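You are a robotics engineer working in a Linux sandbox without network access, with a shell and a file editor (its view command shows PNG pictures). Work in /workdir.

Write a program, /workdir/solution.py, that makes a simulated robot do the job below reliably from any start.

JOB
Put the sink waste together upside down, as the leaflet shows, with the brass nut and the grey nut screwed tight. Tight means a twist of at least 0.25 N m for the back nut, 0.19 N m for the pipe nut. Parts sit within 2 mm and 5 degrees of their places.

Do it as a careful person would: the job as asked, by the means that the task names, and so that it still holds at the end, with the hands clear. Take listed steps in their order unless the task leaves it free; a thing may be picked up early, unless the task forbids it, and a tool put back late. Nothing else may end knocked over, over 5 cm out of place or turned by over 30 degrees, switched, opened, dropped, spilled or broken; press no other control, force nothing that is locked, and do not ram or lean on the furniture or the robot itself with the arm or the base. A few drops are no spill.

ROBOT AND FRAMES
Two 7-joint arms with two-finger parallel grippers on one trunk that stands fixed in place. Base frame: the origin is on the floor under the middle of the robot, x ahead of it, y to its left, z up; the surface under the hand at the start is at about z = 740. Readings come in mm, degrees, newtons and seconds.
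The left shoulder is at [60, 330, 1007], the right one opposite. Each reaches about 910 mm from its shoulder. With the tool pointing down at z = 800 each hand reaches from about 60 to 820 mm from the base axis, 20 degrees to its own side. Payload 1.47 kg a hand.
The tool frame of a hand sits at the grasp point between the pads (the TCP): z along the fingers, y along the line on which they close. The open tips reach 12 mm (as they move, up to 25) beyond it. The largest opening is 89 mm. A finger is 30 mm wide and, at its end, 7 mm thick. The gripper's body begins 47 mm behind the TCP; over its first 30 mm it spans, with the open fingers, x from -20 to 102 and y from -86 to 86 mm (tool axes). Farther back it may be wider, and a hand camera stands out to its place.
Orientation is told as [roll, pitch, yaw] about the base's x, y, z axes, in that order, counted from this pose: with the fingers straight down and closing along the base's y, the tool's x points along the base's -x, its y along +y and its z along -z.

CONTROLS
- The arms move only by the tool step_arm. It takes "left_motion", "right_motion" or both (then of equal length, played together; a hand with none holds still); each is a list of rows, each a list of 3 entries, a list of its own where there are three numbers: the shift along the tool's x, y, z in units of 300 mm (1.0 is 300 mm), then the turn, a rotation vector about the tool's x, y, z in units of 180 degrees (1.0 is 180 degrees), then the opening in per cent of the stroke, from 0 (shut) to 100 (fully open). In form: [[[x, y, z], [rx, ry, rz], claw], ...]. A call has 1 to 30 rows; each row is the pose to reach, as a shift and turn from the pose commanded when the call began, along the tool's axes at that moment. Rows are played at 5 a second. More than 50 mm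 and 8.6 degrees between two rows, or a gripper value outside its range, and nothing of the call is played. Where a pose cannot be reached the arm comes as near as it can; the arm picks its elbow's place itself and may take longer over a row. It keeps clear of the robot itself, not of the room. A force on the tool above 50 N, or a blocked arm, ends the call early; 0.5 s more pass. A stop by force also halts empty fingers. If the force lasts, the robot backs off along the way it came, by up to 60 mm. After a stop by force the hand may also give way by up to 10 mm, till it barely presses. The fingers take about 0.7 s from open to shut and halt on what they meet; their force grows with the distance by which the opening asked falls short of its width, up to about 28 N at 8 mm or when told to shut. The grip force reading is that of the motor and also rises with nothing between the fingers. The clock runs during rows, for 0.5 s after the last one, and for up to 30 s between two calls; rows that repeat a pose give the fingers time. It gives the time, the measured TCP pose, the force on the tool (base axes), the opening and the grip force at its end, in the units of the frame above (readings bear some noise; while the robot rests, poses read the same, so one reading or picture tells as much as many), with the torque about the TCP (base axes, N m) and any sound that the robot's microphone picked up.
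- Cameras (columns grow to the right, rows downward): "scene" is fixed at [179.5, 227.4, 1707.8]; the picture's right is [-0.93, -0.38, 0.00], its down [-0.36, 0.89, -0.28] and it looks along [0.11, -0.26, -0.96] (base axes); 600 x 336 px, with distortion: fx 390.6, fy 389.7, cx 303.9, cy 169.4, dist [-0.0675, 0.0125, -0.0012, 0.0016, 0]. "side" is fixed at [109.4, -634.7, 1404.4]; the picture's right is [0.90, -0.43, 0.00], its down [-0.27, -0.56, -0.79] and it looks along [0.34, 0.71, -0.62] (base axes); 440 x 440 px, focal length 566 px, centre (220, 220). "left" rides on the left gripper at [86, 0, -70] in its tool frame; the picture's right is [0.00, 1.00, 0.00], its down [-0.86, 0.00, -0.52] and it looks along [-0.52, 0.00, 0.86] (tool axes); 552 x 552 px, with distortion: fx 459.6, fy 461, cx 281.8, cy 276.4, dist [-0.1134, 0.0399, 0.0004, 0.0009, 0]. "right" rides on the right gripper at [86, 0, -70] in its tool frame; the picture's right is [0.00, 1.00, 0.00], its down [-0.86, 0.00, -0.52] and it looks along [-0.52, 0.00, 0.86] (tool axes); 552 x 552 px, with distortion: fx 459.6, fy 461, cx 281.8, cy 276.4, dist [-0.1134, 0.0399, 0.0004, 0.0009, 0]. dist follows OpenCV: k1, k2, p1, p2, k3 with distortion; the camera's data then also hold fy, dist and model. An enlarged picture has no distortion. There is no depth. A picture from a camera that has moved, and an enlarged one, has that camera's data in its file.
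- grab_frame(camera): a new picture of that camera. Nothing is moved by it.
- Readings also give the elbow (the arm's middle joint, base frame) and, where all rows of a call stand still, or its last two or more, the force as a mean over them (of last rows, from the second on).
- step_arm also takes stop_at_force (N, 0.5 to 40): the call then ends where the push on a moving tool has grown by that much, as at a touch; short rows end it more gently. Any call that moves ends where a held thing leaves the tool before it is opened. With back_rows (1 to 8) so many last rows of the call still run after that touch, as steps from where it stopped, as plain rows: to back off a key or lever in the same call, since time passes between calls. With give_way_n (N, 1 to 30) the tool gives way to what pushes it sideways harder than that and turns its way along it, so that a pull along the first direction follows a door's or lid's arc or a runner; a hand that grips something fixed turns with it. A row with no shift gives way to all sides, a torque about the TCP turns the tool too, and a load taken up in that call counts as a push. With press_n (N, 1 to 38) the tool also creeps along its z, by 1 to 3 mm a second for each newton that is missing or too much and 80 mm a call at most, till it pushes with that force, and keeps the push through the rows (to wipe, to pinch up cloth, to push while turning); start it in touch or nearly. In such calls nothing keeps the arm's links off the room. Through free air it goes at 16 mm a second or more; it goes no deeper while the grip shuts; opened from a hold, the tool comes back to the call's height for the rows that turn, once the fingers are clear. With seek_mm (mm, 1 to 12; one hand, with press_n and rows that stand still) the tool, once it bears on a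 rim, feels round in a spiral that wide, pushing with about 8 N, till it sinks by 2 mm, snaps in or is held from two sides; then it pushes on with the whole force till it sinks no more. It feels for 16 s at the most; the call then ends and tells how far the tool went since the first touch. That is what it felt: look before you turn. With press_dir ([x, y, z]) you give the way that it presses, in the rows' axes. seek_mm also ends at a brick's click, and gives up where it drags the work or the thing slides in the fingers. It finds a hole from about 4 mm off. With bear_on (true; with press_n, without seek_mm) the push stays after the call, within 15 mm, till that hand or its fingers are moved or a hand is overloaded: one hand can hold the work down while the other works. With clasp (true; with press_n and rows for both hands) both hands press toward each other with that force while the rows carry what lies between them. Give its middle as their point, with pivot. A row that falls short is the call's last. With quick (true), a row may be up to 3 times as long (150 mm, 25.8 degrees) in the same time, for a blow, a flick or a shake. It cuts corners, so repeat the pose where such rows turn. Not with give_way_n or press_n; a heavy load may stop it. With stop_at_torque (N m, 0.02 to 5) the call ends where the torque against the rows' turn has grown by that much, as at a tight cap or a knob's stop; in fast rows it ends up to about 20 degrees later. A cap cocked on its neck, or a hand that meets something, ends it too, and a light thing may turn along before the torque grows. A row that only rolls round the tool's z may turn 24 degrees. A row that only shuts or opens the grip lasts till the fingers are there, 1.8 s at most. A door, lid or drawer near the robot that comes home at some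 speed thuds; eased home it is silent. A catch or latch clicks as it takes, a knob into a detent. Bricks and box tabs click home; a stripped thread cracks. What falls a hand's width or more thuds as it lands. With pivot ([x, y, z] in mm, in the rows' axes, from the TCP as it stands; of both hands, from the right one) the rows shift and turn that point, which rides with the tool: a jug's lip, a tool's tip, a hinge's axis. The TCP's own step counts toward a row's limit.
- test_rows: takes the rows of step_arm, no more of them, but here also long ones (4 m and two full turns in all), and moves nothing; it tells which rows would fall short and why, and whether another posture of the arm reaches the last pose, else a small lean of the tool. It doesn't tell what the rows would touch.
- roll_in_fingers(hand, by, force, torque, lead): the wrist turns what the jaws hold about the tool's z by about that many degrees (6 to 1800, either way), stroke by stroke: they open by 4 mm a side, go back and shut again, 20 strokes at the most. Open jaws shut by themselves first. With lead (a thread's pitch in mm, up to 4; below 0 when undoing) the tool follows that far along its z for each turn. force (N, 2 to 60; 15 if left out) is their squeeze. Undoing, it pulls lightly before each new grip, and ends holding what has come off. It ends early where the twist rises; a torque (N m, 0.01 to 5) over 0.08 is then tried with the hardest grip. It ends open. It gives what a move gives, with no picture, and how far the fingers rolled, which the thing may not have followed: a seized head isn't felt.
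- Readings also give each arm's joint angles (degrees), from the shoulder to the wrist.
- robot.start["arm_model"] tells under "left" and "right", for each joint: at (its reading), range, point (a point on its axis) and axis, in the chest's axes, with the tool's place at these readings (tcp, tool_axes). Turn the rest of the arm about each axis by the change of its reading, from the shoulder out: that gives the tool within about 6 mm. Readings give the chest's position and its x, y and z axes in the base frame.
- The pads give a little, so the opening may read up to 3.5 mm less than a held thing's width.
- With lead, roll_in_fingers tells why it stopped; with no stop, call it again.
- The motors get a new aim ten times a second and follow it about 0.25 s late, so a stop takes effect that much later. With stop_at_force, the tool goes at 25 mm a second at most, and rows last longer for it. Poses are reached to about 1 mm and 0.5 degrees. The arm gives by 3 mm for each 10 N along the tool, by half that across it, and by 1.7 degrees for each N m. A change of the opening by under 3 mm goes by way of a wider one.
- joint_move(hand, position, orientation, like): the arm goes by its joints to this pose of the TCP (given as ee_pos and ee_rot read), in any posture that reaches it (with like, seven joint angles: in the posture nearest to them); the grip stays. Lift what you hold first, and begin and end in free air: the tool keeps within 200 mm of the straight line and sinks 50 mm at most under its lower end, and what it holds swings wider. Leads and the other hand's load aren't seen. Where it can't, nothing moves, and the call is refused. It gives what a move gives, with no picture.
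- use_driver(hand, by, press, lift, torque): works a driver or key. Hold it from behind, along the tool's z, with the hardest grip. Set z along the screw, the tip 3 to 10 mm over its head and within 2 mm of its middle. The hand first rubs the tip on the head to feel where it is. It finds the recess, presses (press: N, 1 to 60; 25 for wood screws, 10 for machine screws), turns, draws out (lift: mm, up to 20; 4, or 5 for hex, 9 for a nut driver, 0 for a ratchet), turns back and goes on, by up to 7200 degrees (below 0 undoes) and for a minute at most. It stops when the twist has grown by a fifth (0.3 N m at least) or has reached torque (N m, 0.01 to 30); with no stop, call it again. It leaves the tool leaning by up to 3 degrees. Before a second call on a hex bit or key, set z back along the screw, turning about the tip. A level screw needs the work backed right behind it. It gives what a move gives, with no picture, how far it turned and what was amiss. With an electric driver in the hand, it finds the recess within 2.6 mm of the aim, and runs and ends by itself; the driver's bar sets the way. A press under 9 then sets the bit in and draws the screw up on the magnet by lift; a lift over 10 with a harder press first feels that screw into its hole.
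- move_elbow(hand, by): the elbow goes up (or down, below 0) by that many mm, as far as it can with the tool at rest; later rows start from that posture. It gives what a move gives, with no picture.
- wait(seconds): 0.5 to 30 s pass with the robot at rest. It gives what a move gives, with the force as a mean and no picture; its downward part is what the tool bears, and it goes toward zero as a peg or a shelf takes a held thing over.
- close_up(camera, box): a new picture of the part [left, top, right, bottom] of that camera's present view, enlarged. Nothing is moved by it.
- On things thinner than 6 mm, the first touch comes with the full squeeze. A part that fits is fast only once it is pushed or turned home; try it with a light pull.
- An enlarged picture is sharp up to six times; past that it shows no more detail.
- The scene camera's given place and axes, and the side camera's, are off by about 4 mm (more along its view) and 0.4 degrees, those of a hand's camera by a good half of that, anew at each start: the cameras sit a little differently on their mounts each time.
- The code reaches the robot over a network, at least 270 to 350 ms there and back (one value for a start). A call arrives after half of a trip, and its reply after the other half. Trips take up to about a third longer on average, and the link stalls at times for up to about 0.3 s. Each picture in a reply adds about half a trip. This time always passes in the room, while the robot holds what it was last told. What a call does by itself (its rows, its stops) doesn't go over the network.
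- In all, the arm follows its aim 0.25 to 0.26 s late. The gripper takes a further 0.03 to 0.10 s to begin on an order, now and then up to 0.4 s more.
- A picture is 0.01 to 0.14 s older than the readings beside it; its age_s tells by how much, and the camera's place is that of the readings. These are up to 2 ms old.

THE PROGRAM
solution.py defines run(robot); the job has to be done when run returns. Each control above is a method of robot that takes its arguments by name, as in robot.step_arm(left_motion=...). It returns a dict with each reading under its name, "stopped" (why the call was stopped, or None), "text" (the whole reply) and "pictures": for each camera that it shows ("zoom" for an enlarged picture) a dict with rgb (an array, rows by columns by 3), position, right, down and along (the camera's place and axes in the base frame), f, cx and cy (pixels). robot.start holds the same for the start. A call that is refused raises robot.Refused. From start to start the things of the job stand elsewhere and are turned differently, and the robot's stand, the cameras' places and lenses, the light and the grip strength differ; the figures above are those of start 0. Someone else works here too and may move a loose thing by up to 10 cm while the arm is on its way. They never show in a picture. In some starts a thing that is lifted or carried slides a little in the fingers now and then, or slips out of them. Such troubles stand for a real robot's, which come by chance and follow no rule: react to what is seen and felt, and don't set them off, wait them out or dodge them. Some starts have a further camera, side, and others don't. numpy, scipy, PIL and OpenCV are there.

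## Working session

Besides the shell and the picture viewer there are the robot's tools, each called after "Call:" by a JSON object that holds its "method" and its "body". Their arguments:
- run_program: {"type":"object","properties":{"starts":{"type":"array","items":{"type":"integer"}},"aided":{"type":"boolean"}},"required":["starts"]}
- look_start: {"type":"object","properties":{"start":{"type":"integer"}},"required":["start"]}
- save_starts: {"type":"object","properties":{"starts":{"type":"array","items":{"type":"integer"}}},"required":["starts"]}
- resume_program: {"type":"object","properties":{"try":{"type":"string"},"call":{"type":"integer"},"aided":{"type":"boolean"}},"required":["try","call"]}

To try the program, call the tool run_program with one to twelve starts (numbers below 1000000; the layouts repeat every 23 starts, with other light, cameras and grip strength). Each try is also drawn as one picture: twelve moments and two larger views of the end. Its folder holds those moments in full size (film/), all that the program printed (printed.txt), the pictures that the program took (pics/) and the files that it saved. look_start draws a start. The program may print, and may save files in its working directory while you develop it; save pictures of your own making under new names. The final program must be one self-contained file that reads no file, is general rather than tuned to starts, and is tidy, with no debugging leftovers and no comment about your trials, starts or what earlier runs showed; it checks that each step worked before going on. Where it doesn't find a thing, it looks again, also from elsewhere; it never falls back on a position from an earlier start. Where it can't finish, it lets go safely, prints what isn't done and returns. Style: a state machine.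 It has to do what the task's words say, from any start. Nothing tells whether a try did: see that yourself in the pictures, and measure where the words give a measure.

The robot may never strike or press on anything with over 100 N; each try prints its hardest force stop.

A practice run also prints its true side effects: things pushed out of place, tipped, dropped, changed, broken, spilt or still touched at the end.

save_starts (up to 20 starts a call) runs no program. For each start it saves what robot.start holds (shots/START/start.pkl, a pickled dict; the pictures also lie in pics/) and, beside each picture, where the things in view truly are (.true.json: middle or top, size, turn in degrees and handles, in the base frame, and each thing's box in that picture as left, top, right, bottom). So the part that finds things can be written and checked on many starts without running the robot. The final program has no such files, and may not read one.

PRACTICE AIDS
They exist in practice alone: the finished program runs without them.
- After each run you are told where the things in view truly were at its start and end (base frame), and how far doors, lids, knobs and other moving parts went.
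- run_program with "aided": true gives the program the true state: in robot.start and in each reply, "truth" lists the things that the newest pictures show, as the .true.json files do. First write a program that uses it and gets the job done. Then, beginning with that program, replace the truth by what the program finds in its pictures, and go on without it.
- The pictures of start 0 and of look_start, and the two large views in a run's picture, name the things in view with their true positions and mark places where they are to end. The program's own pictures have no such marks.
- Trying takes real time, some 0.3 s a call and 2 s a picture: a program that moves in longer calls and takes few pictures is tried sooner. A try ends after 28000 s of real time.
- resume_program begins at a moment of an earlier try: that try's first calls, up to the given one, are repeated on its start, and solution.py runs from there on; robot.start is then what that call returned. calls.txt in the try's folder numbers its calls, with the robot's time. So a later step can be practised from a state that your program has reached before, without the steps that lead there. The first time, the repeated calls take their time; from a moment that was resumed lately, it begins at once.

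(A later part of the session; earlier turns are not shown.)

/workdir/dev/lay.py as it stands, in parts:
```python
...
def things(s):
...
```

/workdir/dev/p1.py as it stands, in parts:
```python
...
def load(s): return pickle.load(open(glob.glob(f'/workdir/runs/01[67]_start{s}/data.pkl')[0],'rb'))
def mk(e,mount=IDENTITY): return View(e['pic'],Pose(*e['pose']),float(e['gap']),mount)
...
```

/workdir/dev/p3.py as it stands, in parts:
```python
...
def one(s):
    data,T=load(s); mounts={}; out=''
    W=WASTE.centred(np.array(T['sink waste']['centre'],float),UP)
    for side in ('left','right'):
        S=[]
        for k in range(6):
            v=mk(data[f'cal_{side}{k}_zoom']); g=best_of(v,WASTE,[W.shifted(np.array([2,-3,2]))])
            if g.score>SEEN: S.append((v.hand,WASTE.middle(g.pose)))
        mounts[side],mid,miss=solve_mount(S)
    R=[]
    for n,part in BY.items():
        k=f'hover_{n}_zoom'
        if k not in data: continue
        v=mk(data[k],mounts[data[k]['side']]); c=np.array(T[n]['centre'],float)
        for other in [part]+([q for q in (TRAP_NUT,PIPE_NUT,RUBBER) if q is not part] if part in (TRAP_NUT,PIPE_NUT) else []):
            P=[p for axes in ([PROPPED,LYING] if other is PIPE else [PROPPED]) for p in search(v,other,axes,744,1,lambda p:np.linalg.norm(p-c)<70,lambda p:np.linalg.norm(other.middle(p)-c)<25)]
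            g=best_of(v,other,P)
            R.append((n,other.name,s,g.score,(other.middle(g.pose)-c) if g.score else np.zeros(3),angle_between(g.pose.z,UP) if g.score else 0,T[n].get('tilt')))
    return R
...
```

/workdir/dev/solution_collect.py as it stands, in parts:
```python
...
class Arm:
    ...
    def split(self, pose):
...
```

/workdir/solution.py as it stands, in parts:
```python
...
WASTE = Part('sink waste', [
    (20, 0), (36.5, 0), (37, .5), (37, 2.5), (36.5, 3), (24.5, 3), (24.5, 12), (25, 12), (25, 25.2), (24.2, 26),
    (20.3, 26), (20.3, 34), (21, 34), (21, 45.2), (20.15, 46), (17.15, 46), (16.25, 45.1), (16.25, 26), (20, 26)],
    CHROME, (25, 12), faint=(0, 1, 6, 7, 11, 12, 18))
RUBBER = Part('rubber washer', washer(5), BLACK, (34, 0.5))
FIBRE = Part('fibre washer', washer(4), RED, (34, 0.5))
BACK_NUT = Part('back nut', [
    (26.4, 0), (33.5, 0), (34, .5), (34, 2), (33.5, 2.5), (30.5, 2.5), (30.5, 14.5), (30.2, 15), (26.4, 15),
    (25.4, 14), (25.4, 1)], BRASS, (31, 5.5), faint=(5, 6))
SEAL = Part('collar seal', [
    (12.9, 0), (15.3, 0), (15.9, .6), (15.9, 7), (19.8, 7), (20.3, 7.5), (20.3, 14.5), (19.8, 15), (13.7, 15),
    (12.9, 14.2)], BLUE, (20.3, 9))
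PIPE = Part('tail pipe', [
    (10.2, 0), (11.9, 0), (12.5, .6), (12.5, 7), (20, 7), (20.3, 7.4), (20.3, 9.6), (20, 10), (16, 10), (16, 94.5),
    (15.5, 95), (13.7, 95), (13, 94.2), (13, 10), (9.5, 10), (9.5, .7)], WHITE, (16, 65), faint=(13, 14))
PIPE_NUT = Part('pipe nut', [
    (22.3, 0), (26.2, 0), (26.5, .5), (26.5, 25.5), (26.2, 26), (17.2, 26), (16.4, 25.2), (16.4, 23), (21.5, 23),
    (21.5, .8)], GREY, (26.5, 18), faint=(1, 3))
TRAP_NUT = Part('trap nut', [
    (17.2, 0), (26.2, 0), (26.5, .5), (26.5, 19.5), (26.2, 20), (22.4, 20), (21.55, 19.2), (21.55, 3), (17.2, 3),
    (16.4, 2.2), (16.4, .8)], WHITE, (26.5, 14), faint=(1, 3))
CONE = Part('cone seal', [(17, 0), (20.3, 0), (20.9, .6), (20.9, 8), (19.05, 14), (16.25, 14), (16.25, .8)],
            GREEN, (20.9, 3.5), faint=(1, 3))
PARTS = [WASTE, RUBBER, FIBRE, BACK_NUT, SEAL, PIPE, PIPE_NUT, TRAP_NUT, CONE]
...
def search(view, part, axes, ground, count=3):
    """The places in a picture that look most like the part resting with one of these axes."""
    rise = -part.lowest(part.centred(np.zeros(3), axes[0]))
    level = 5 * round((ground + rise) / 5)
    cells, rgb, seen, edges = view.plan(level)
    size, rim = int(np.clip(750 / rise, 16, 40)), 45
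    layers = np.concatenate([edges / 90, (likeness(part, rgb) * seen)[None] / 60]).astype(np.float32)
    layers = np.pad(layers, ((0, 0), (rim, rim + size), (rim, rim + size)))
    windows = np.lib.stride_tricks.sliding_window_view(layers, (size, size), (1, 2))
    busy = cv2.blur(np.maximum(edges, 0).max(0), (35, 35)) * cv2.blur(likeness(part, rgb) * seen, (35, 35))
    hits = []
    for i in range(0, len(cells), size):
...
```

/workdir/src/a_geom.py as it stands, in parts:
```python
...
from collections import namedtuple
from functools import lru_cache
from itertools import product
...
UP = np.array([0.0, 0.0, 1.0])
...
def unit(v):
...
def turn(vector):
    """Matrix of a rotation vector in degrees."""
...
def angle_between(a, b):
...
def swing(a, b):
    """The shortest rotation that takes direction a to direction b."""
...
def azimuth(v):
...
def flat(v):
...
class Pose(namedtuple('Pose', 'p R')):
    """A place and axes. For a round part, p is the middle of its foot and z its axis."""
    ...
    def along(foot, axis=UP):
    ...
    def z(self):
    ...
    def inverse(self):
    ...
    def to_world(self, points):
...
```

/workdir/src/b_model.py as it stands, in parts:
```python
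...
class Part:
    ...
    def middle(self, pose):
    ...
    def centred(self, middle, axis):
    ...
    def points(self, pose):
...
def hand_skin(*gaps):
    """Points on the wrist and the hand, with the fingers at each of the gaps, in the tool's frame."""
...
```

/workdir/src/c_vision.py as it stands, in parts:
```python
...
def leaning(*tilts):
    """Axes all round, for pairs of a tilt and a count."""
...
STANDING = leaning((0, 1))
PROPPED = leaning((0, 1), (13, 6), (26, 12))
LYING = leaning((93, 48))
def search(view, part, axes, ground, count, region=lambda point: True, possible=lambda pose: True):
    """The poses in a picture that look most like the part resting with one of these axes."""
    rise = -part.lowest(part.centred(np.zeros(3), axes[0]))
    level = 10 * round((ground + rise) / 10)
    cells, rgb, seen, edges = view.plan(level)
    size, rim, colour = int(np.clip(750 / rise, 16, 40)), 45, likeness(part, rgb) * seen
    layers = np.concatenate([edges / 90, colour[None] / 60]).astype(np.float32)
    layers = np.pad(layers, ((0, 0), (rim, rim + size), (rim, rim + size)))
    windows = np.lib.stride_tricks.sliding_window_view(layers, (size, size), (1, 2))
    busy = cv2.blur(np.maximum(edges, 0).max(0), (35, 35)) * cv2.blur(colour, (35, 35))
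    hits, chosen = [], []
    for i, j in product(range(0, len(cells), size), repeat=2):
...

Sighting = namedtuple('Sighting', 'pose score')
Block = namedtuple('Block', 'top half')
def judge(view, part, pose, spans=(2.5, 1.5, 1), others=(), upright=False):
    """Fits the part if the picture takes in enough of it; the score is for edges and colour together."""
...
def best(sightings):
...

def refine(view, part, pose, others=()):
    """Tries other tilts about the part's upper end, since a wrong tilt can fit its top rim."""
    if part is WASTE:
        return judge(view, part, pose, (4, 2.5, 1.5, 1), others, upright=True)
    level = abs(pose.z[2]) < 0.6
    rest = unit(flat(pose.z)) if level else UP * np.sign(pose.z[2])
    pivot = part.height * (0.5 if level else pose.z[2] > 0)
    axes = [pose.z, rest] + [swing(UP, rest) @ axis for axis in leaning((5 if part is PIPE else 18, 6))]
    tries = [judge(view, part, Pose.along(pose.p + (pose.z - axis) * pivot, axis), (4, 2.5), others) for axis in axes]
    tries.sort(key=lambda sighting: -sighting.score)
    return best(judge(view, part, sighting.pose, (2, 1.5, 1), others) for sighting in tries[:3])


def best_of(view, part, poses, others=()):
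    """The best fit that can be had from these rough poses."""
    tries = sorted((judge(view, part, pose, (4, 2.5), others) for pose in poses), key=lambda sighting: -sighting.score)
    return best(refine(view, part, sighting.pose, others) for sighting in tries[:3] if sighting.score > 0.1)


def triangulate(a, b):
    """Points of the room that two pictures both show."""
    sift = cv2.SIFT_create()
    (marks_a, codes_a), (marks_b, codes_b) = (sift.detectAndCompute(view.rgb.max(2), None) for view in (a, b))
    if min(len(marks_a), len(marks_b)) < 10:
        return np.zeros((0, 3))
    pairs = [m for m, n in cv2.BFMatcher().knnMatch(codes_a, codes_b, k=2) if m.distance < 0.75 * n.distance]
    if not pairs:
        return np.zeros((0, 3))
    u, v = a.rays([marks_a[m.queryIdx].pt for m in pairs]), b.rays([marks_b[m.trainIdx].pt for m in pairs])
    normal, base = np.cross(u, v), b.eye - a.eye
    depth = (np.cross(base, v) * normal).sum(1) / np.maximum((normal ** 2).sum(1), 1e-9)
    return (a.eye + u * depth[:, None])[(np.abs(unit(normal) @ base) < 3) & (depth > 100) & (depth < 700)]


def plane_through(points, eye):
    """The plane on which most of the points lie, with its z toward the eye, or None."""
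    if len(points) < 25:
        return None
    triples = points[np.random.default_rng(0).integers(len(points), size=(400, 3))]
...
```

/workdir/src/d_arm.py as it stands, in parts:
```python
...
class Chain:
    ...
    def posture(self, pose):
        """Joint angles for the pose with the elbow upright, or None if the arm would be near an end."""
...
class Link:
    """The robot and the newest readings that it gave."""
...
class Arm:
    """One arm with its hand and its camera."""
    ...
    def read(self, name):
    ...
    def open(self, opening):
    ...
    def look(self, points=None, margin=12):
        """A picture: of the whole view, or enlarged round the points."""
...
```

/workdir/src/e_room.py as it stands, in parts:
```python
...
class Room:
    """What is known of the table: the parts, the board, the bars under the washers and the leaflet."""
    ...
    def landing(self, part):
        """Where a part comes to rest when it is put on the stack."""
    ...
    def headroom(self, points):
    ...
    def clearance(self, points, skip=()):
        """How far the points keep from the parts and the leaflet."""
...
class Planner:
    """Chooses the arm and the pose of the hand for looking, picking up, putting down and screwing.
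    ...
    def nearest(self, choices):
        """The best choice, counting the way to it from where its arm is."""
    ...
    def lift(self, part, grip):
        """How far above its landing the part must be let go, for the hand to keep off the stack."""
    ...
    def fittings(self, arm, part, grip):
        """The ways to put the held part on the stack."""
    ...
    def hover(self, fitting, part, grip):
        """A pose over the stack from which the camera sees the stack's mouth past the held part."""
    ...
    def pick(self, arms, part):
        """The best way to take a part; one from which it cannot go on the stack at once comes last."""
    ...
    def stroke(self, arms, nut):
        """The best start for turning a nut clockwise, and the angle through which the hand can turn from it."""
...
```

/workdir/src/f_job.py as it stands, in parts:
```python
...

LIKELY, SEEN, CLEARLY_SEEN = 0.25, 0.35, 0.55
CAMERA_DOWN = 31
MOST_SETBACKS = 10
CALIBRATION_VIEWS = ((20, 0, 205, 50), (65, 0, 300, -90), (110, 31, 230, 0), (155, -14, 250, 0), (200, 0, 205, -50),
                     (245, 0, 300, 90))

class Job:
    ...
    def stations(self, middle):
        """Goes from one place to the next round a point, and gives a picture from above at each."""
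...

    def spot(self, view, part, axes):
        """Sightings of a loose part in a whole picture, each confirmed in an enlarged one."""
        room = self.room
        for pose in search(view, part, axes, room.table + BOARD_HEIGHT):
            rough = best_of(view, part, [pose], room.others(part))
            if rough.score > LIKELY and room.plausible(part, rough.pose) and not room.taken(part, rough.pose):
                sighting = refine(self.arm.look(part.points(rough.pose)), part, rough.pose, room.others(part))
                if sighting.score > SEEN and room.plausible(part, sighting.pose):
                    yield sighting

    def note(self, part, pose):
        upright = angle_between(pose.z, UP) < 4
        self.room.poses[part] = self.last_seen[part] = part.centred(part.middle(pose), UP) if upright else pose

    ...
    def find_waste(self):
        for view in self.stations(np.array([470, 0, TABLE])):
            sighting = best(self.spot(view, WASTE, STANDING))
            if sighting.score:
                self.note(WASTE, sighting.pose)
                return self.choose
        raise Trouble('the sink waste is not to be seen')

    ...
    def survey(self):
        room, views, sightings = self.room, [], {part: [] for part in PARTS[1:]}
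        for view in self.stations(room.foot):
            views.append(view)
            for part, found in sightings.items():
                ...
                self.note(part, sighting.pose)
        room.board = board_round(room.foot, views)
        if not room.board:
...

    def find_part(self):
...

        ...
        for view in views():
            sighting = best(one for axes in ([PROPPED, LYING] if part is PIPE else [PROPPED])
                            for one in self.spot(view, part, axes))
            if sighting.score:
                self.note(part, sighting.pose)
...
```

View /workdir/view/a.png

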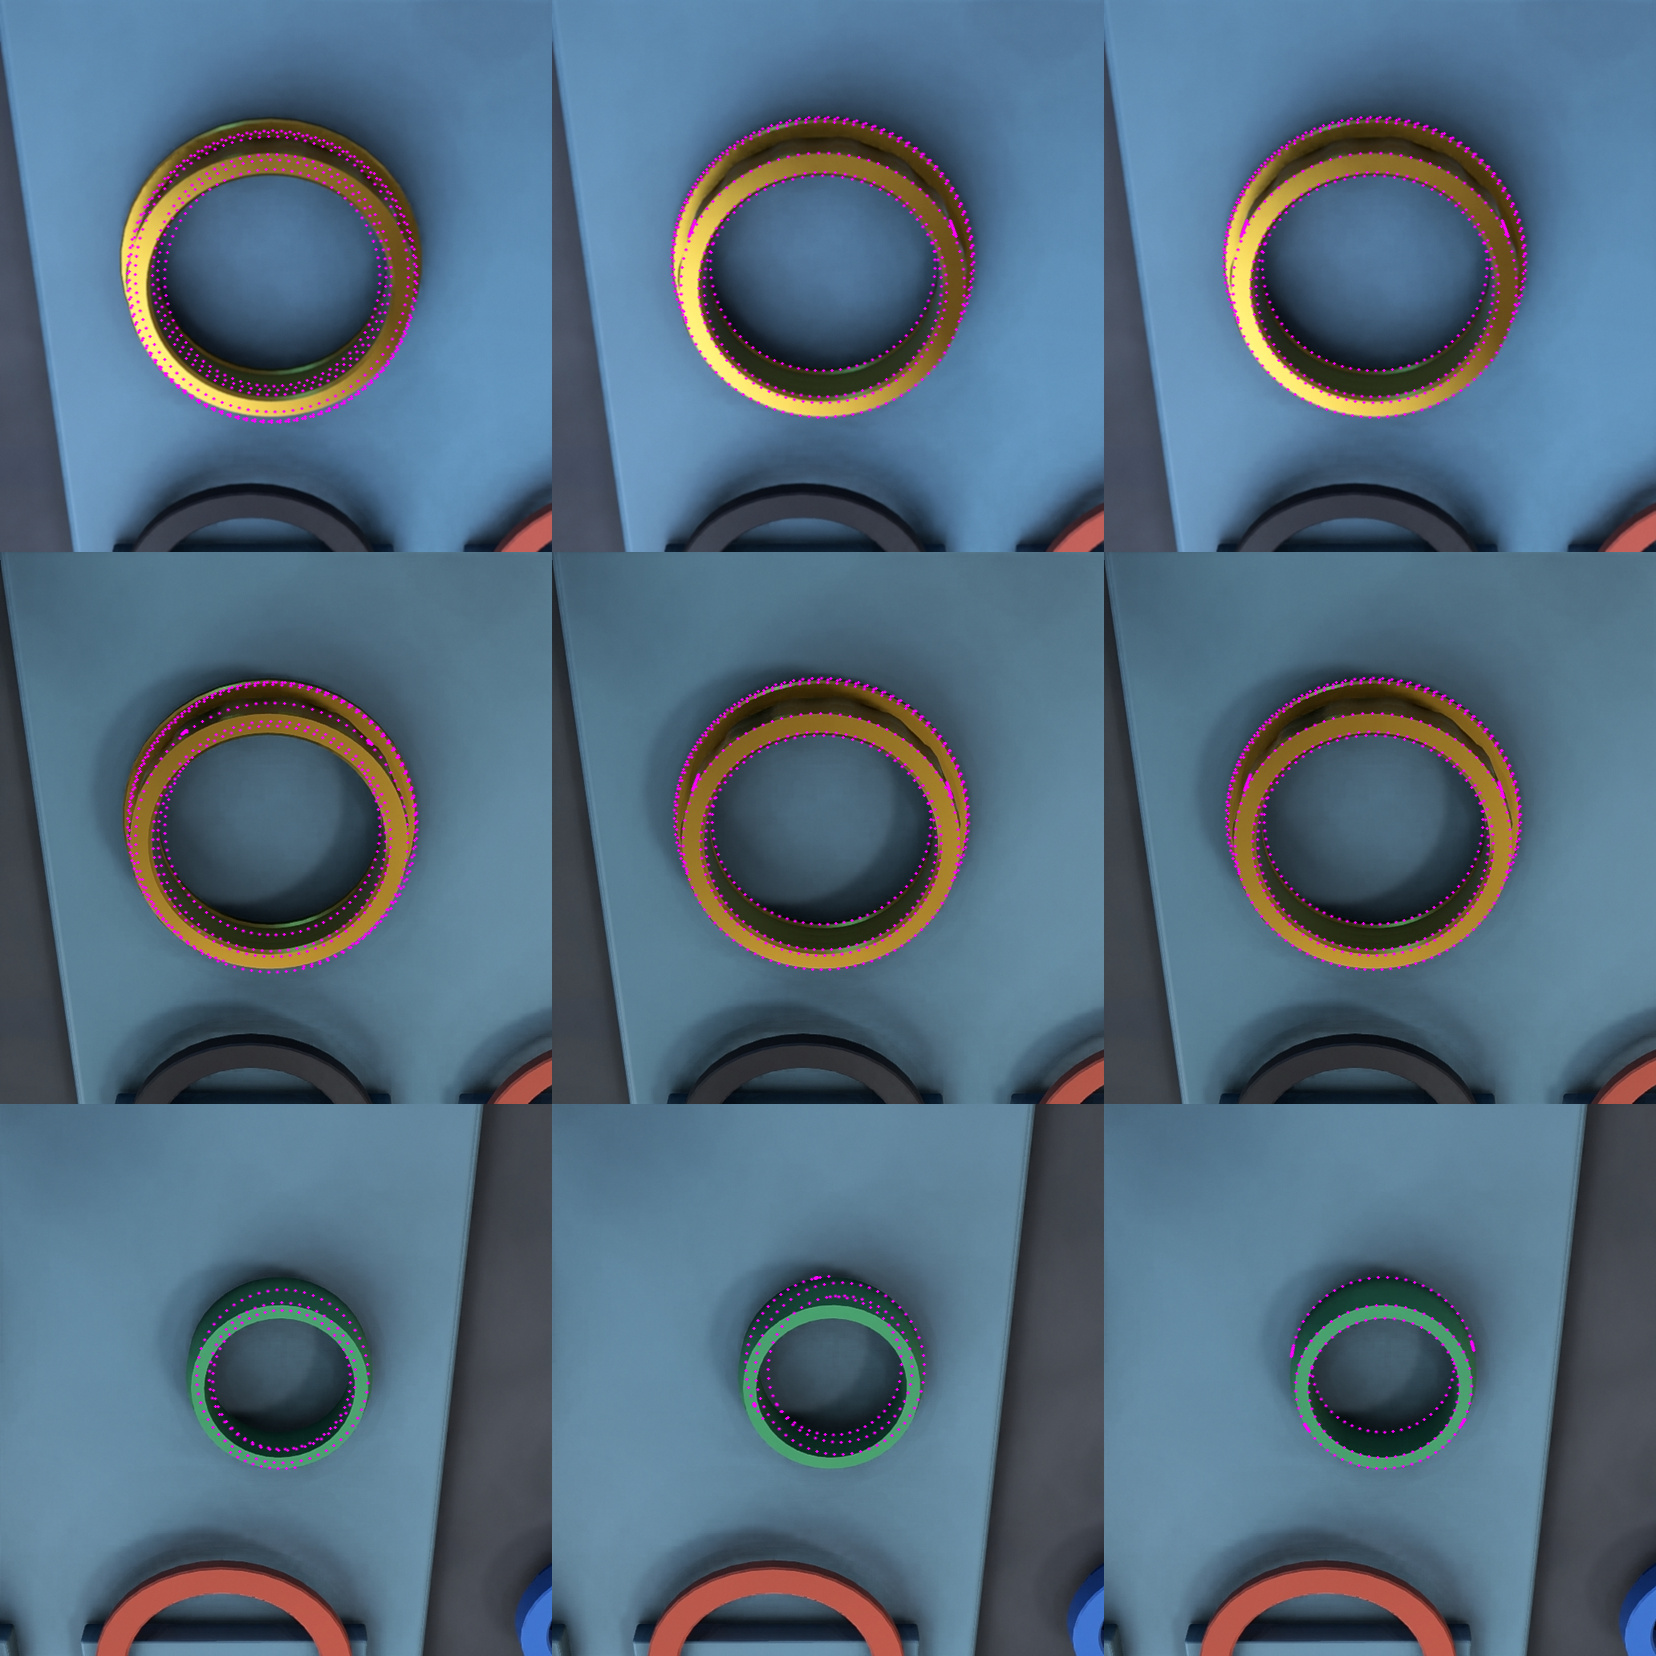

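```bash
cd /workdir; python - <<'E'
s=open('src/c_vision.py').read()
s=s.replace("level = 10 * round((ground + rise) / 10)","level = 5 * round((ground + rise) / 5)")
a=s.index('def refine('); b=s.index('def triangulate')
s=s[:a]+'''def best_of(view, part, poses, others=()):
    """The best fit that can be had from these rough poses."""
    upright = part is WASTE
    tries = sorted((judge(view, part, pose, (4, 2.5), others, upright) for pose in poses), key=lambda one: -one.score)
    return best(judge(view, part, one.pose, (2, 1.5, 1), others, upright) for one in tries[:3] if one.score > 0.1)


def refine(view, part, pose, others=(), rounds=3):
    """Fits from near a pose. While the fit is poor it tries other tilts, then other distances too."""
    level = abs(pose.z[2]) < 0.6
    rest = unit(flat(pose.z)) if level else UP * np.sign(pose.z[2])
    axes = [rest] + [swing(UP, rest) @ axis for axis in leaning((5 if part is PIPE else 18, 6 * (part is not WASTE)))]
    sight = unit(part.middle(pose) - view.eye)
    found = best_of(view, part, [pose, part.centred(part.middle(pose), rest)], others)
    if rounds > 1 and found.score < SHARP:
        start, pivot = found.pose or pose, part.height * (0.5 if level else pose.z[2] > 0)
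        poses = [Pose.along(start.p + (start.z - axis) * pivot, axis) for axis in axes]
        found = best([found, best_of(view, part, poses, others)])
    if rounds > 2 and found.score < CLEAR:
        poses = [part.centred(part.middle(pose) + sight * far, axis) for axis in axes for far in (-7, 0, 7)]
        found = best([found, best_of(view, part, poses, others)])
    return found


'''+s[b:]
s=s.replace('''Sighting = namedtuple(''','''LIKELY, SEEN, CLEAR, SHARP = 0.25, 0.4, 0.6, 0.72

Sighting = namedtuple(''')
open('src/c_vision.py','w').write(s)
s=open('src/f_job.py').read()
s=s.replace("LIKELY, SEEN, CLEARLY_SEEN = 0.25, 0.35, 0.55\n","").replace("CLEARLY_SEEN","CLEAR")
a=s.index('    def spot('); b=s.index('    def note(')
s=s[:a]+'''    def spot(self, view, part, axes):
        """The best sighting of a loose part in a whole picture, confirmed in an enlarged one."""
        room, others, found = self.room, self.room.others(part), best([])
        possible = partial(room.possible, part)
        for pose in search(view, part, axes, room.table + BOARD_HEIGHT, 3, room.before_leaflet, possible):
            rough = refine(view, part, pose, others, rounds=1)
            if found.score < CLEAR and rough.score > LIKELY and possible(rough.pose):
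                sighting = refine(self.arm.look(part.points(rough.pose)), part, rough.pose, others)
                if sighting.score > SEEN and possible(sighting.pose):
                    found = best([found, sighting])
        return found

'''+s[b:]
s=s.replace("sighting = best(self.spot(view, WASTE, STANDING))","sighting = self.spot(view, WASTE, STANDING)")
a=s.index("        room, views, sightings = self.room"); b=s.index("        room.board = board_round")
s=s[:a]+'''        """Finds the board and the parts; those that look less like any other come first."""
        room, views = self.room, []
        for view in self.stations(room.foot):
            views.append(view)
            for part, axes in [(part, PROPPED) for part in SEARCH_ORDER] + [(PIPE, LYING)]:
                sighting = best([]) if part in room.poses else self.spot(view, part, axes)
                if sighting.score > CLEAR:
                    self.note(part, sighting.pose)
'''+s[b:]
s=s.replace("MOST_SETBACKS = 10\n","MOST_SETBACKS = 10\nSEARCH_ORDER = (FIBRE, BACK_NUT, SEAL, CONE, RUBBER, TRAP_NUT, PIPE_NUT, PIPE)\n")
s=s.replace('''            sighting = best(one for axes in ([PROPPED, LYING] if part is PIPE else [PROPPED])
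                            for one in self.spot(view, part, axes))
            if sighting.score:''','''            sighting = best(self.spot(view, part, axes) for axes in ([PROPPED, LYING] if part is PIPE else [PROPPED]))
            if sighting.score > (CLEAR if self.setbacks < 3 else SEEN):''')
open('src/f_job.py','w').write(s)
s=open('src/a_geom.py').read()
s=s.replace("import lru_cache","import lru_cache, partial")
open('src/a_geom.py','w').write(s)
E
sed -i 's/g=best_of(v,other,P)/g=best(refine(v,other,p) for p in P)/' dev/p3.py; export OMP_NUM_THREADS=1; time python dev/p3.py
cat > dev/p5.py <<'E'
exec(open('/workdir/dev/p1.py').read().split('def one')[0])
from lay import things
class R: start=pickle.load(open('/workdir/shots/0/start.pkl','rb'))
def one(s):
    data,T=load(s); room=Room(); th=things(s); T={**th,**T}
    W=WASTE.centred(np.array(T['sink waste']['centre'],float),UP); room.poses[WASTE]=W
    views=[mk(data[f'leaf{k}']) for k in (0,1)]
    P=triangulate(*views); P=P[(P[:,2]>770)&(np.linalg.norm(P-room.foot,axis=1)>120)]
    room.leaflet=plane_through(P,views[0].eye)
    room.board=Block(W,np.array([101,240.]))
    for part in PARTS[1:]:
        t=T[part.name]; c=np.array(t['centre'],float); tilt=t.get('tilt',0)
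        if tilt>80:
            v=[mk(data[k]) for k in data if k.startswith('hover_tail') and k.endswith('zoom')][0]
            P=search(v,part,LYING,744,1,lambda p:np.linalg.norm(p-c)<70,lambda p:np.linalg.norm(part.middle(p)-c)<25)
            ax=refine(v,part,P[0]).pose.z
        else: ax=turn([0,tilt*np.sign(c[0]-W.p[0]),0])@UP
        room.poses[part]=part.centred(c,ax)
    room.bars=[Block(room.poses[p],BAR_HALF) for p in (RUBBER,FIBRE)]
    link=Link(R); arms=[Arm(link,x) for x in ('left','right')]
    link.readings=dict(R.start)
    for a in arms: link.readings[a.side+'_joint angles']=a.chain.posture(a.home)
    plan=Planner(room); out=f'== {s%23} W {W.p}\n'
    for part in PARTS[1:]:
        t0=time.time(); ch=plan.pick(arms,part); t1=time.time()-t0
        out+=f'  {part.name:14s} {(room.poses[part].p-W.p)[:2].astype(int)} t{angle_between(room.poses[part].z,UP):.0f} cost {ch.cost:.1f} ({t1:.1f}s) '
        if ch.arm:
            g=room.poses[part].inverse()@ch.tool; pts=ch.tool.to_world(hand_skin(*part.gaps))
            out+=f'{ch.arm.side[0]} yaw {azimuth(-ch.tool.R[:,0]):.0f} pitch {np.degrees(np.arctan2(g.R[2,0],-g.R[2,2])):.0f} h {g.p[2]:.0f} clear {room.clearance(pts,[part]):.0f} head {room.headroom(pts):.1f}'
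            del room.poses[part]
            f=plan.nearest(plan.fittings(ch.arm,part,g)); out+=f' | fit {f.cost:.1f} lift {plan.lift(part,g)}'
            if f.arm: out+=f' yaw {azimuth(-f.tool.R[:,0]):.0f} hover {(plan.hover(f,part,g)@g.inverse()).p-room.mouth}'
        room.poses[part]=room.landing(part); room.stack.append(part)
        if part in THREADS:
            c,sw=plan.stroke(arms,part); out+=f'\n      stroke {c.cost:.1f} {c.arm and c.arm.side} {c.arm and azimuth(-c.tool.R[:,0]):.0f} sweep {sw}'
            room.poses[part]=Pose.along(room.foot+UP*part.seat)
        out+='\n'
    return out
if __name__=='__main__':
    for o in Pool(2).imap(one,[int(a) for a in sys.argv[1:]] or range(46,69)): print(o,end='',flush=True)
E
time python dev/p5.py > /tmp/p5.txt; cut -c1-170 /tmp/p5.txt | head -130
```

```text
('back nut', 'back nut') 0.78 0.72 0.80 0.77 0.71 0.74 0.69 0.59 0.69 0.75 0.79 0.74 0.74 0.78 0.75 0.57 0.74 0.81 0.73 0.76 0.77 0.77 0.67
    mean [-0.   0.1  0.7] std [0.6 0.5 0.9] max [1.1 1.  2.5] tilt err [2, 2, 2, 2, 2, 2, 0, -1, 2, 2, 2, 2, 2, 2, 2, -1, 2, 2, 1, 1, 2, 2, 0]
('collar seal', 'collar seal') 0.85 0.77 0.77 0.83 0.75 0.83 0.84 0.72 0.80 0.80 0.87 0.83 0.78 0.90 0.78 0.84 0.78 0.87 0.85 0.81 0.77 0.79 0.77
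    mean [ 0.1  0.1 -0.3] std [0.6 0.5 1.6] max [1.2 1.4 6.9] tilt err [1, 1, -1, 0, 1, 1, 1, 1, 1, 1, 0, 0, 1, 1, 1, 1, 0, 1, 1, 1, 1, 1, 0]
('cone seal', 'cone seal') 0.90 0.85 0.91 0.90 0.81 0.87 0.85 0.88 0.93 0.90 0.89 0.87 0.87 0.88 0.91 0.85 0.91 0.86 0.91 0.91 0.92 0.88 0.89
    mean [-0.1  0.1  0.3] std [0.4 0.5 1.6] max [0.9 1.1 6.8] tilt err [1, 0, 1, -1, 1, -1, 1, 1, 1, 1, 0, 0, 1, 1, 1, -1, 1, 1, 0, 1, 1, 0, 1]
('pipe nut', 'pipe nut') 0.78 0.75 0.72 0.80 0.76 0.84 0.78 0.80 0.68 0.82 0.79 0.81 0.68 0.78 0.77 0.63 0.81 0.82 0.83 0.82 0.83 0.77 0.73
    mean [-0.   0.4  1.3] std [0.6 0.3 0.7] max [1.4 1.  2.5] tilt err [0, 1, 0, 0, 0, 0, 1, 0, 1, 0, 1, 0, 0, 0, 0, 0, 0, 1, 1, -1, 1, 0, 0]
('pipe nut', 'rubber washer') 0.18 0.00 0.18 0.13 0.00 0.18 0.00 0.14 0.15 0.18 0.00 0.00 0.15 0.15 0.00 0.16 0.21 0.22 0.00 0.14 0.24 0.19 0.00
('pipe nut', 'trap nut') 0.27 0.29 0.29 0.28 0.26 0.25 0.28 0.33 0.30 0.26 0.26 0.30 0.24 0.26 0.26 0.24 0.28 0.32 0.30 0.26 0.29 0.27 0.27
('rubber washer', 'rubber washer') 0.83 0.74 0.82 0.80 0.75 0.80 0.83 0.72 0.72 0.75 0.82 0.82 0.77 0.83 0.74 0.70 0.79 0.84 0.81 0.79 0.82 0.71 0.74
    mean [-0.   0.1  0.3] std [0.7 0.5 0.7] max [1.4 1.  2.1] tilt err [0, 0, 0, 0, 0, 0, 0, 1, 0, 0, 0, 0, 0, 0, 0, 0, 0, 0, 0, 0, 0, 0, 0]
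('tail pipe', 'tail pipe') 0.75 0.79 0.72 0.80 0.77 0.82 0.69 0.76 0.77 0.81 0.73 0.83 0.76 0.79 0.79 0.73 0.84 0.78 0.81 0.81 0.79 0.79 0.71
    mean [-0.1  0.3  0.7] std [0.5 0.3 1.7] max [1.4 1.  7.1] tilt err [0, 0, 0, 0, 0, 0, -1, -2, 0, 0, -1, 0, 0, 0, 0, 0, 0, 0, 0, 0, 0, 0, -1]
('trap nut', 'pipe nut') 0.39 0.54 0.56 0.47 0.51 0.57 0.53 0.60 0.57 0.55 0.60 0.51 0.50 0.48 0.58 0.29 0.57 0.55 0.55 0.53 0.53 0.44 0.48
('trap nut', 'rubber washer') 0.20 0.00 0.00 0.16 0.12 0.00 0.00 0.00 0.20 0.00 0.00 0.18 0.00 0.13 0.00 0.00 0.14 0.00 0.16 0.00 0.28 0.00 0.00
('trap nut', 'trap nut') 0.71 0.71 0.73 0.73 0.70 0.75 0.72 0.75 0.72 0.75 0.74 0.72 0.70 0.71 0.73 0.72 0.73 0.71 0.73 0.74 0.79 0.73 0.69
    mean [-0.   0.5  1.2] std [0.4 0.4 1.7] max [1.  1.2 6.2] tilt err [1, 0, 1, 0, 0, 0, 0, 0, 0, 0, 1, 0, 0, 0, 0, 0, 0, 0, 0, 0, 0, 0, 0]
== 0 W [380. -10. 748.]
  rubber washer  [ 50 185] t0 cost 0.9 (3.6s) l yaw 135 pitch -10 h 18 clear 11 head 4.8 | fit 0.5 lift 4 yaw 180 hover [15. -0. 20.]
  fibre washer   [-45 185] t0 cost 0.9 (4.1s) r yaw -135 pitch 0 h 18 clear 31 head 8.0 | fit 0.9 lift 1 yaw -165 hover [14.5  3.9 20. ]
  back nut       [45 97] t0 cost 0.6 (3.3s) r yaw -60 pitch 0 h 25 clear 20 head 5.0 | fit 0.7 lift 0 yaw -45 hover [-10.6  10.6  20. ]
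      stroke 1.6 left -160 sweep 200
  collar seal    [-144  175] t0 cost 0.6 (4.4s) r yaw -165 pitch 0 h 32 clear 38 head 7.5 | fit 0.6 lift 0 yaw -45 hover [ 0.  0. 20.]
  tail pipe      [  -7 -170] t0 cost 0.5 (5.9s) r yaw 180 pitch -15 h 86 clear 82 head 57.5 | fit 0.5 lift 0 yaw 180 hover [-15.   0.  20.]
  pipe nut       [ 99 -16] t0 cost 0.4 (3.8s) r yaw -135 pitch 0 h 34 clear 18 head 12.0 | fit 0.6 lift 20 yaw -75 hover [  3.9 -14.5  40. ]
      stroke 4.4 left 100 sweep 90
  trap nut       [-133 -173] t0 cost 0.5 (3.2s) l yaw -0 pitch 0 h 32 clear 115 head 10.0 | fit 0.6 lift 5 yaw 135 hover [-10.6  10.6  40. ]
  cone seal      [-59 103] t0 cost 0.8 (2.8s) r yaw -30 pitch 0 h 26 clear 40 head 2.5 | fit 0.6 lift 18 yaw -30 hover [ 0.  0. 20.]
== 1 W [530. -60. 748.]
  rubber washer  [ 50 185] t0 cost 0.4 (2.3s) l yaw 45 pitch 0 h 18 clear 16 head 7.5 | fit 0.5 lift 1 yaw 150 hover [13.  -7.5 20. ]
  fibre washer   [-45 185] t0 cost 0.4 (2.8s) r yaw -135 pitch 0 h 18 clear 17 head 8.0 | fit 0.5 lift 1 yaw -135 hover [10.6 10.6 20. ]
  back nut       [45 97] t0 cost 0.3 (2.0s) l yaw 180 pitch 0 h 25 clear 16 head 5.0 | fit 0.5 lift 0 yaw 150 hover [13.  -7.5 20. ]
      stroke 1.5 left -90 sweep 200
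  collar seal    [-131  201] t0 cost 1.7 (2.1s) r yaw -60 pitch 0 h 34 clear 91 head 1.5 | fit 0.5 lift 0 yaw -135 hover [ 0.  0. 20.]
  tail pipe      [-141 -220] t0 cost 0.6 (6.5s) l yaw 60 pitch 15 h 86 clear 96 head 56.1 | fit 0.5 lift 0 yaw 45 hover [21.2 21.2 20. ]
  pipe nut       [-132   38] t0 cost 0.7 (4.9s) l yaw 60 pitch 0 h 34 clear 33 head 4.0 | fit 0.5 lift 20 yaw 150 hover [-13.    7.5  40. ]
      stroke 4.2 right 170 sweep 90
  trap nut       [  19 -102] t0 cost 0.3 (3.8s) r yaw -105 pitch 0 h 32 clear 15 head 10.0 | fit 0.5 lift 5 yaw -90 hover [  0. -15.  40.]
  cone seal      [-110  -64] t15 cost 1.0 (1.2s) l yaw -0 pitch -0 h 26 clear 63 head 3.6 | fit 0.5 lift 18 yaw 150 hover [-13.    7.5  40. ]
== 2 W [380. -10. 748.]
  rubber washer  [ 50 185] t0 cost 0.9 (3.7s) l yaw 135 pitch -10 h 18 clear 11 head 4.8 | fit 0.5 lift 4 yaw 180 hover [15. -0. 20.]
  fibre washer   [-45 185] t0 cost 0.8 (4.7s) r yaw -30 pitch 10 h 18 clear 52 head 5.3 | fit 0.6 lift 2 yaw -30 hover [ 0.  0. 20.]
  back nut       [45 97] t0 cost 0.6 (2.9s) r yaw -60 pitch 0 h 25 clear 20 head 5.0 | fit 0.7 lift 0 yaw -45 hover [-10.6  10.6  20. ]
      stroke 1.6 left -160 sweep 200
  collar seal    [-106  -85] t21 cost 1.6 (3.7s) l yaw -0 pitch 10 h 31 clear 34 head 7.3 | fit 0.5 lift 1 yaw 30 hover [ 0.  0. 20.]
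  tail pipe      [104  16] t93 cost 3.4 (1.0s) r yaw -19 pitch -75 h 54 clear 15 head 3.9 | fit 0.5 lift 0 yaw 131 hover [ 0. -0. 20.]
  pipe nut       [-103   41] t15 cost 1.6 (4.6s) r yaw 15 pitch 10 h 33 clear 44 head 8.8 | fit 0.5 lift 21 yaw -45 hover [ 21.2 -21.2  20. ]
      stroke 4.4 left 100 sweep 90
  trap nut       [ -21 -138] t0 cost 0.5 (4.7s) l yaw 120 pitch 0 h 32 clear 54 head 10.0 | fit 0.6 lift 5 yaw 135 hover [-10.6  10.6  40. ]
  cone seal      [-142 -200] t0 cost 1.0 (1.3s) l yaw 90 pitch 0 h 26 clear 157 head 2.1 | fit 0.6 lift 18 yaw 135 hover [-10.6  10.6  40. ]
== 3 W [ 580. -110.  748.]
  rubber washer  [ 50 185] t0 cost 0.7 (3.2s) l yaw 45 pitch -10 h 18 clear 15 head 4.8 | fit 0.6 lift 4 yaw 15 hover [-14.5  -3.9  20. ]
  fibre washer   [-45 185] t0 cost 0.4 (4.2s) r yaw -45 pitch 0 h 18 clear 41 head 8.0 | fit 0.4 lift 1 yaw -165 hover [14.5  3.9 20. ]
  back nut       [45 97] t0 cost 0.4 (2.3s) r yaw -150 pitch 0 h 25 clear 25 head 5.0 | fit 0.4 lift 0 yaw -90 hover [ 0. 15. 20.]
      stroke 1.5 right -20 sweep 200
  collar seal    [-103   72] t25 cost 1.8 (6.2s) l yaw 180 pitch -20 h 30 clear 24 head 6.3 | fit 0.6 lift 2 yaw 15 hover [ 0.  0. 20.]
  tail pipe      [ -89 -189] t0 cost 0.4 (6.2s) r yaw -120 pitch 0 h 86 clear 92 head 61.5 | fit 0.4 lift 0 yaw -90 hover [  0. -15.  40.]
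  pipe nut       [-110  -31] t13 cost 1.1 (4.8s) l yaw -0 pitch 10 h 33 clear 52 head 9.8 | fit 0.5 lift 21 yaw 105 hover [-7.8 29.  20. ]
      stroke 4.4 right -40 sweep 70
  trap nut       [90 -1] t0 cost 0.4 (2.7s) r yaw -135 pitch 0 h 32 clear 15 head 10.0 | fit 0.4 lift 5 yaw -105 hover [ -3.9 -14.5  40. ]
  cone seal      [ 113 -192] t14 cost 2.2 (1.2s) r yaw -30 pitch -10 h 26 clear 22 head 2.3 | fit 0.4 lift 20 yaw -105 hover [ -3.9 -14.5  20. ]
== 4 W [380. -10. 748.]
  rubber washer  [ 50 185] t0 cost 0.9 (2.8s) l yaw 135 pitch -10 h 18 clear 11 head 4.8 | fit 0.5 lift 4 yaw 180 hover [15. -0. 20.]
  fibre washer   [-45 185] t0 cost 0.9 (3.8s) r yaw -135 pitch 0 h 18 clear 35 head 8.0 | fit 0.9 lift 1 yaw -165 hover [14.5  3.9 20. ]
  back nut       [45 97] t0 cost 0.6 (3.2s) r yaw -60 pitch 0 h 25 clear 20 head 5.0 | fit 0.7 lift 0 yaw -45 hover [-10.6  10.6  20. ]
      stroke 2.7 left -150 sweep 120
  collar seal    [-97 -39] t0 cost 0.7 (4.7s) l yaw 165 pitch -10 h 31 clear 29 head 4.8 | fit 0.5 lift 1 yaw 180 hover [-15.   0.  20.]
  tail pipe      [ 84 -44] t0 cost 0.3 (6.5s) r yaw -150 pitch 0 h 86 clear 34 head 61.5 | fit 0.6 lift 0 yaw -135 hover [-10.6 -10.6  40. ]
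  pipe nut       [-115 -166] t11 cost 0.7 (2.8s) l yaw -0 pitch -0 h 34 clear 54 head 12.0 | fit 0.6 lift 20 yaw 135 hover [-10.6  10.6  40. ]
      stroke 4.4 left 100 sweep 90
  trap nut       [  88 -192] t0 cost 0.7 (4.7s) r yaw -135 pitch -10 h 31 clear 27 head 7.3 | fit 0.5 lift 6 yaw 180 hover [-15.   0.  40.]
  cone seal      [ -29 -152] t0 cost 0.7 (2.1s) l yaw 120 pitch 0 h 26 clear 69 head 2.5 | fit 0.6 lift 18 yaw 135 hover [-10.6  10.6  40. ]
== 5 W [380. -10. 748.]
  rubber washer  [ 50 185] t0 cost 0.7 (3.9s) l yaw 135 pitch -10 h 18 clear 13 head 4.8 | fit 0.6 lift 4 yaw 135 hover [ 10.6 -10.6  20. ]
  fibre washer   [-45 185] t0 cost 0.9 (4.9s) r yaw -45 pitch 0 h 18 clear 46 head 8.0 | fit 0.9 lift 1 yaw -45 hover [-10.6  10.6  20. ]
  back nut       [ 0 95] t0 cost 0.6 (2.7s) r yaw -45 pitch 0 h 25 clear 17 head 5.0 | fit 0.7 lift 0 yaw -75 hover [-3.9 14.5 20. ]
      stroke 1.6 left -160 sweep 200
  collar seal    [-84  16] t0 cost 0.7 (4.1s) r yaw -165 pitch -10 h 31 clear 22 head 4.8 | fit 0.5 lift 1 yaw -180 hover [-15.  -0.  20.]
  tail pipe      [-151  -99] t0 cost 0.5 (4.9s) l yaw 90 pitch 0 h 86 clear 53 head 61.5 | fit 0.6 lift 0 yaw 135 hover [-10.6  10.6  40. ]
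  pipe nut       [ 99 -87] t18 cost 1.1 (2.9s) l yaw 0 pitch -10 h 33 clear 38 head 11.7 | fit 0.5 lift 21 yaw -180 hover [-15.  -0.  40.]
      stroke 4.4 left 100 sweep 90
  trap nut       [  36 -175] t0 cost 0.6 (4.8s) l yaw 165 pitch 0 h 32 clear 68 head 10.0 | fit 0.6 lift 5 yaw 135 hover [-10.6  10.6  40. ]
  cone seal      [-109 -188] t16 cost 2.2 (2.5s) l yaw -0 pitch -0 h 26 clear 124 head 3.4 | fit 0.6 lift 18 yaw 135 hover [-10.6  10.6  40. ]
== 6 W [380.  40. 748.]
  rubber washer  [ 50 185] t0 cost 0.6 (3.3s) l yaw 135 pitch -10 h 18 clear 21 head 4.8 | fit 0.5 lift 4 yaw 180 hover [15.  0. 20.]
  fibre washer   [-45 185] t0 cost 0.7 (3.3s) r yaw -45 pitch 0 h 18 clear 71 head 8.0 | fit 0.7 lift 1 yaw -75 hover [-3.9 14.5 20. ]
  back nut       [-116   15] t9 cost 1.1 (3.7s) r yaw -165 pitch -10 h 25 clear 36 head 3.9 | fit 0.6 lift 0 yaw 180 hover [-15.   0.  40.]
      stroke 1.5 right -0 sweep 200
  collar seal    [ 53 100] t0 cost 0.5 (4.4s) r yaw -75 pitch 0 h 32 clear 37 head 7.5 | fit 0.6 lift 0 yaw -75 hover [ 0.  0. 20.]
  tail pipe      [ 96 -65] t92 cost 4.7 (2.7s) r yaw -6 pitch -75 h 54 clear 13 head 4.2 | fit 0.5 lift 0 yaw 129 hover [ 0.  0. 20.]
  pipe nut       [ -75 -113] t0 cost 0.6 (4.9s) l yaw 45 pitch 0 h 34 clear 36 head 12.0 | fit 0.5 lift 20 yaw 150 hover [-13.    7.5  40. ]
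      stroke 4.3 right -0 sweep 100
  trap nut       [  13 -197] t0 cost 0.6 (4.0s) l yaw 105 pitch 0 h 32 clear 16 head 10.0 | fit 0.5 lift 5 yaw 150 hover [-13.    7.5  40. ]
  cone seal      [ -70 -217] t0 cost 0.8 (1.5s) l yaw 90 pitch 0 h 26 clear 137 head 2.5 | fit 0.5 lift 18 yaw 150 hover [-13.    7.5  40. ]
== 7 W [430.  40. 748.]
  rubber washer  [ 50 185] t0 cost 0.6 (2.4s) l yaw 135 pitch -10 h 18 clear 21 head 4.8 | fit 0.5 lift 4 yaw 180 hover [15.  0. 20.]
  fibre washer   [-45 185] t0 cost 0.6 (3.3s) r yaw -135 pitch 0 h 18 clear 60 head 8.0 | fit 0.6 lift 1 yaw -30 hover [-13.    7.5  20. ]
  back nut       [103  53] t13 cost 1.1 (3.9s) r yaw 0 pitch -10 h 25 clear 39 head 5.3 | fit 0.5 lift 0 yaw -180 hover [-15.  -0.  40.]
      stroke 1.5 right -0 sweep 200
  collar seal    [-86  85] t0 cost 0.4 (4.1s) r yaw -75 pitch 0 h 32 clear 52 head 7.5 | fit 0.6 lift 0 yaw -60 hover [ 0.  0. 20.]
  tail pipe      [-114  -87] t93 cost 4.3 (3.7s) l yaw -177 pitch -90 h 62 clear 21 head 6.7 | fit 1.0 lift 0 yaw 48 hover [ 0.  0. 20.]
  pipe nut       [-119 -162] t10 cost 0.8 (3.0s) l yaw 180 pitch -10 h 33 clear 80 head 16.0 | fit 0.5 lift 21 yaw 180 hover [-15.   0.  40.]
      stroke 4.3 right -170 sweep 90
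  trap nut       [  92 -203] t0 cost 0.5 (3.9s) r yaw -120 pitch 0 h 32 clear 17 head 10.0 | fit 0.6 lift 5 yaw -120 hover [ -7.5 -13.   40. ]
  cone seal      [   3 -119] t0 cost 0.7 (2.6s) l yaw 135 pitch 0 h 26 clear 40 head 2.5 | fit 0.5 lift 18 yaw 150 hover [-13.    7.5  40. ]
== 8 W [530. -60. 748.]
  rubber washer  [ 50 185] t0 cost 0.4 (2.6s) l yaw 45 pitch 0 h 18 clear 19 head 7.5 | fit 0.5 lift 1 yaw 150 hover [13.  -7.5 20. ]
  fibre washer   [-45 185] t0 cost 0.4 (2.9s) r yaw -135 pitch 0 h 18 clear 78 head 8.0 | fit 0.5 lift 1 yaw -135 hover [10.6 10.6 20. ]
  back nut       [94 13] t0 cost 0.4 (2.0s) r yaw -135 pitch 0 h 25 clear 23 head 5.0 | fit 0.5 lift 0 yaw -135 hover [10.6 10.6 20. ]
      stroke 1.5 left -90 sweep 200
  collar seal    [-119  -35] t1 cost 0.4 (2.3s) l yaw -0 pitch -0 h 32 clear 24 head 8.2 | fit 0.5 lift 0 yaw 150 hover [ 0.  0. 20.]
  tail pipe      [-138 -196] t0 cost 0.5 (5.9s) l yaw 180 pitch 0 h 86 clear 48 head 61.5 | fit 0.5 lift 0 yaw 150 hover [-13.    7.5  40. ]
  pipe nut       [-134   81] t0 cost 0.6 (4.8s) r yaw -105 pitch 0 h 34 clear 46 head 4.0 | fit 0.5 lift 20 yaw -90 hover [  0. -15.  40.]
      stroke 4.2 right 170 sweep 90
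  trap nut       [  85 -103] t0 cost 0.3 (4.1s) r yaw -150 pitch 0 h 32 clear 29 head 10.0 | fit 0.5 lift 5 yaw -90 hover [  0. -15.  40.]
  cone seal      [-125 -122] t0 cost 0.7 (1.5s) l yaw 180 pitch 0 h 26 clear 75 head 2.5 | fit 0.5 lift 18 yaw 150 hover [-13.    7.5  40. ]
== 9 W [380. -10. 748.]
  rubber washer  [ 50 185] t0 cost 0.7 (3.6s) l yaw 135 pitch -10 h 18 clear 21 head 4.8 | fit 0.5 lift 4 yaw 180 hover [15. -0. 20.]
  fibre washer   [-45 185] t0 cost 0.8 (4.8s) r yaw -30 pitch 10 h 18 clear 20 head 5.3 | fit 0.6 lift 2 yaw -30 hover [ 0.  0. 20.]
  back nut       [-87 -37] t0 cost 1.0 (6.3s) l yaw 45 pitch 0 h 25 clear 21 head 5.0 | fit 0.7 lift 0 yaw 60 hover [ -7.5 -13.   20. ]
      stroke 1.6 left -160 sweep 200
  collar seal    [-78  93] t0 cost 0.6 (4.4s) r yaw -0 pitch 0 h 32 clear 36 head 7.5 | fit 0.6 lift 0 yaw -15 hover [ 0.  0. 20.]
  tail pipe      [ -16 -133] t0 cost 0.5 (5.7s) l yaw 135 pitch 0 h 86 clear 40 head 61.5 | fit 0.6 lift 0 yaw 135 hover [-10.6  10.6  40. ]
  pipe nut       [-101 -161] t17 cost 0.8 (2.0s) l yaw -0 pitch 0 h 34 clear 53 head 12.6 | fit 0.6 lift 20 yaw 135 hover [-10.6  10.6  40. ]
      stroke 4.4 left 100 sweep 90
  trap nut       [  74 -212] t0 cost 0.7 (3.8s) r yaw -120 pitch -10 h 31 clear 20 head 7.3 | fit 0.5 lift 6 yaw 180 hover [-15.   0.  40.]
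  cone seal      [ -16 -200] t0 cost 0.8 (1.7s) l yaw 120 pitch 0 h 26 clear 106 head 2.5 | fit 0.6 lift 18 yaw 135 hover [-10.6  10.6  40. ]
== 10 W [430. -10. 748.]
  rubber washer  [ 50 185] t0 cost 0.6 (3.5s) l yaw 135 pitch -10 h 18 clear 21 head 4.8 | fit 0.5 lift 4 yaw 180 hover [15. -0. 20.]
  fibre washer   [-45 185] t0 cost 0.7 (3.2s) r yaw -135 pitch 0 h 18 clear 78 head 8.0 | fit 0.7 lift 1 yaw -60 hover [-7.5 13.  20. ]
  back nut       [  79 -105] t0 cost 0.5 (2.0s) r yaw -75 pitch 0 h 25 clear 32 head 5.0 | fit 0.6 lift 0 yaw -105 hover [ 3.9 14.5 20. ]
      stroke 1.5 left -150 sweep 200
  collar seal    [101  64] t29 cost 1.9 (2.6s) l yaw 16 pitch -10 h 31 clear 22 head 5.8 | fit 0.5 lift 1 yaw -180 hover [-15.  -0.  20.]
  tail pipe      [-106 -156] t93 cost 3.6 (4.6s) l yaw 177 pitch -90 h 62 clear 75 head 6.6 | fit 1.0 lift 0 yaw 50 hover [ 0.  0. 20.]
  pipe nut       [  78 -223] t0 cost 0.7 (2.5s) r yaw -105 pitch -10 h 33 clear 13 head 9.3 | fit 0.5 lift 21 yaw 180 hover [-15.   0.  40.]
      stroke 4.3 left 100 sweep 90
  trap nut       [  -5 -193] t0 cost 0.6 (4.1s) l yaw 135 pitch 0 h 32 clear 97 head 10.0 | fit 0.5 lift 5 yaw 150 hover [-13.    7.5  40. ]
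  cone seal      [-105   23] t17 cost 2.7 (3.8s) r yaw -0 pitch 10 h 27 clear 43 head 2.7 | fit 0.5 lift 19 yaw -45 hover [ 0.  0. 20.]
== 11 W [430.  40. 748.]
  rubber washer  [ 50 185] t0 cost 0.9 (3.2s) l yaw 135 pitch -10 h 18 clear 11 head 4.8 | fit 0.5 lift 4 yaw 180 hover [15.  0. 20.]
  fibre washer   [-45 185] t0 cost 0.6 (2.2s) r yaw -135 pitch 0 h 18 clear 35 head 8.0 | fit 0.6 lift 1 yaw -30 hover [-13.    7.5  20. ]
  back nut       [45 97] t0 cost 0.5 (1.8s) r yaw -60 pitch 0 h 25 clear 20 head 5.0 | fit 0.6 lift 0 yaw -45 hover [-10.6  10.6  20. ]
      stroke 1.5 right -0 sweep 200
  collar seal    [-124  -28] t0 cost 0.7 (2.6s) l yaw 180 pitch -10 h 31 clear 25 head 4.8 | fit 0.5 lift 1 yaw 180 hover [-15.   0.  20.]
  tail pipe      [  -6 -171] t0 cost 0.4 (5.4s) r yaw -150 pitch 0 h 86 clear 75 head 61.5 | fit 0.6 lift 0 yaw -150 hover [-13.   -7.5  40. ]
  pipe nut       [-73 103] t0 cost 0.4 (3.9s) r yaw -30 pitch 0 h 34 clear 57 head 12.0 | fit 0.6 lift 20 yaw -30 hover [13.  -7.5 40. ]
      stroke 4.3 right -170 sweep 90
real	2m28.451s
user	4m32.654s
sys	0m2.335s

real	6m36.664s
user	12m15.849s
sys	0m3.646s
```

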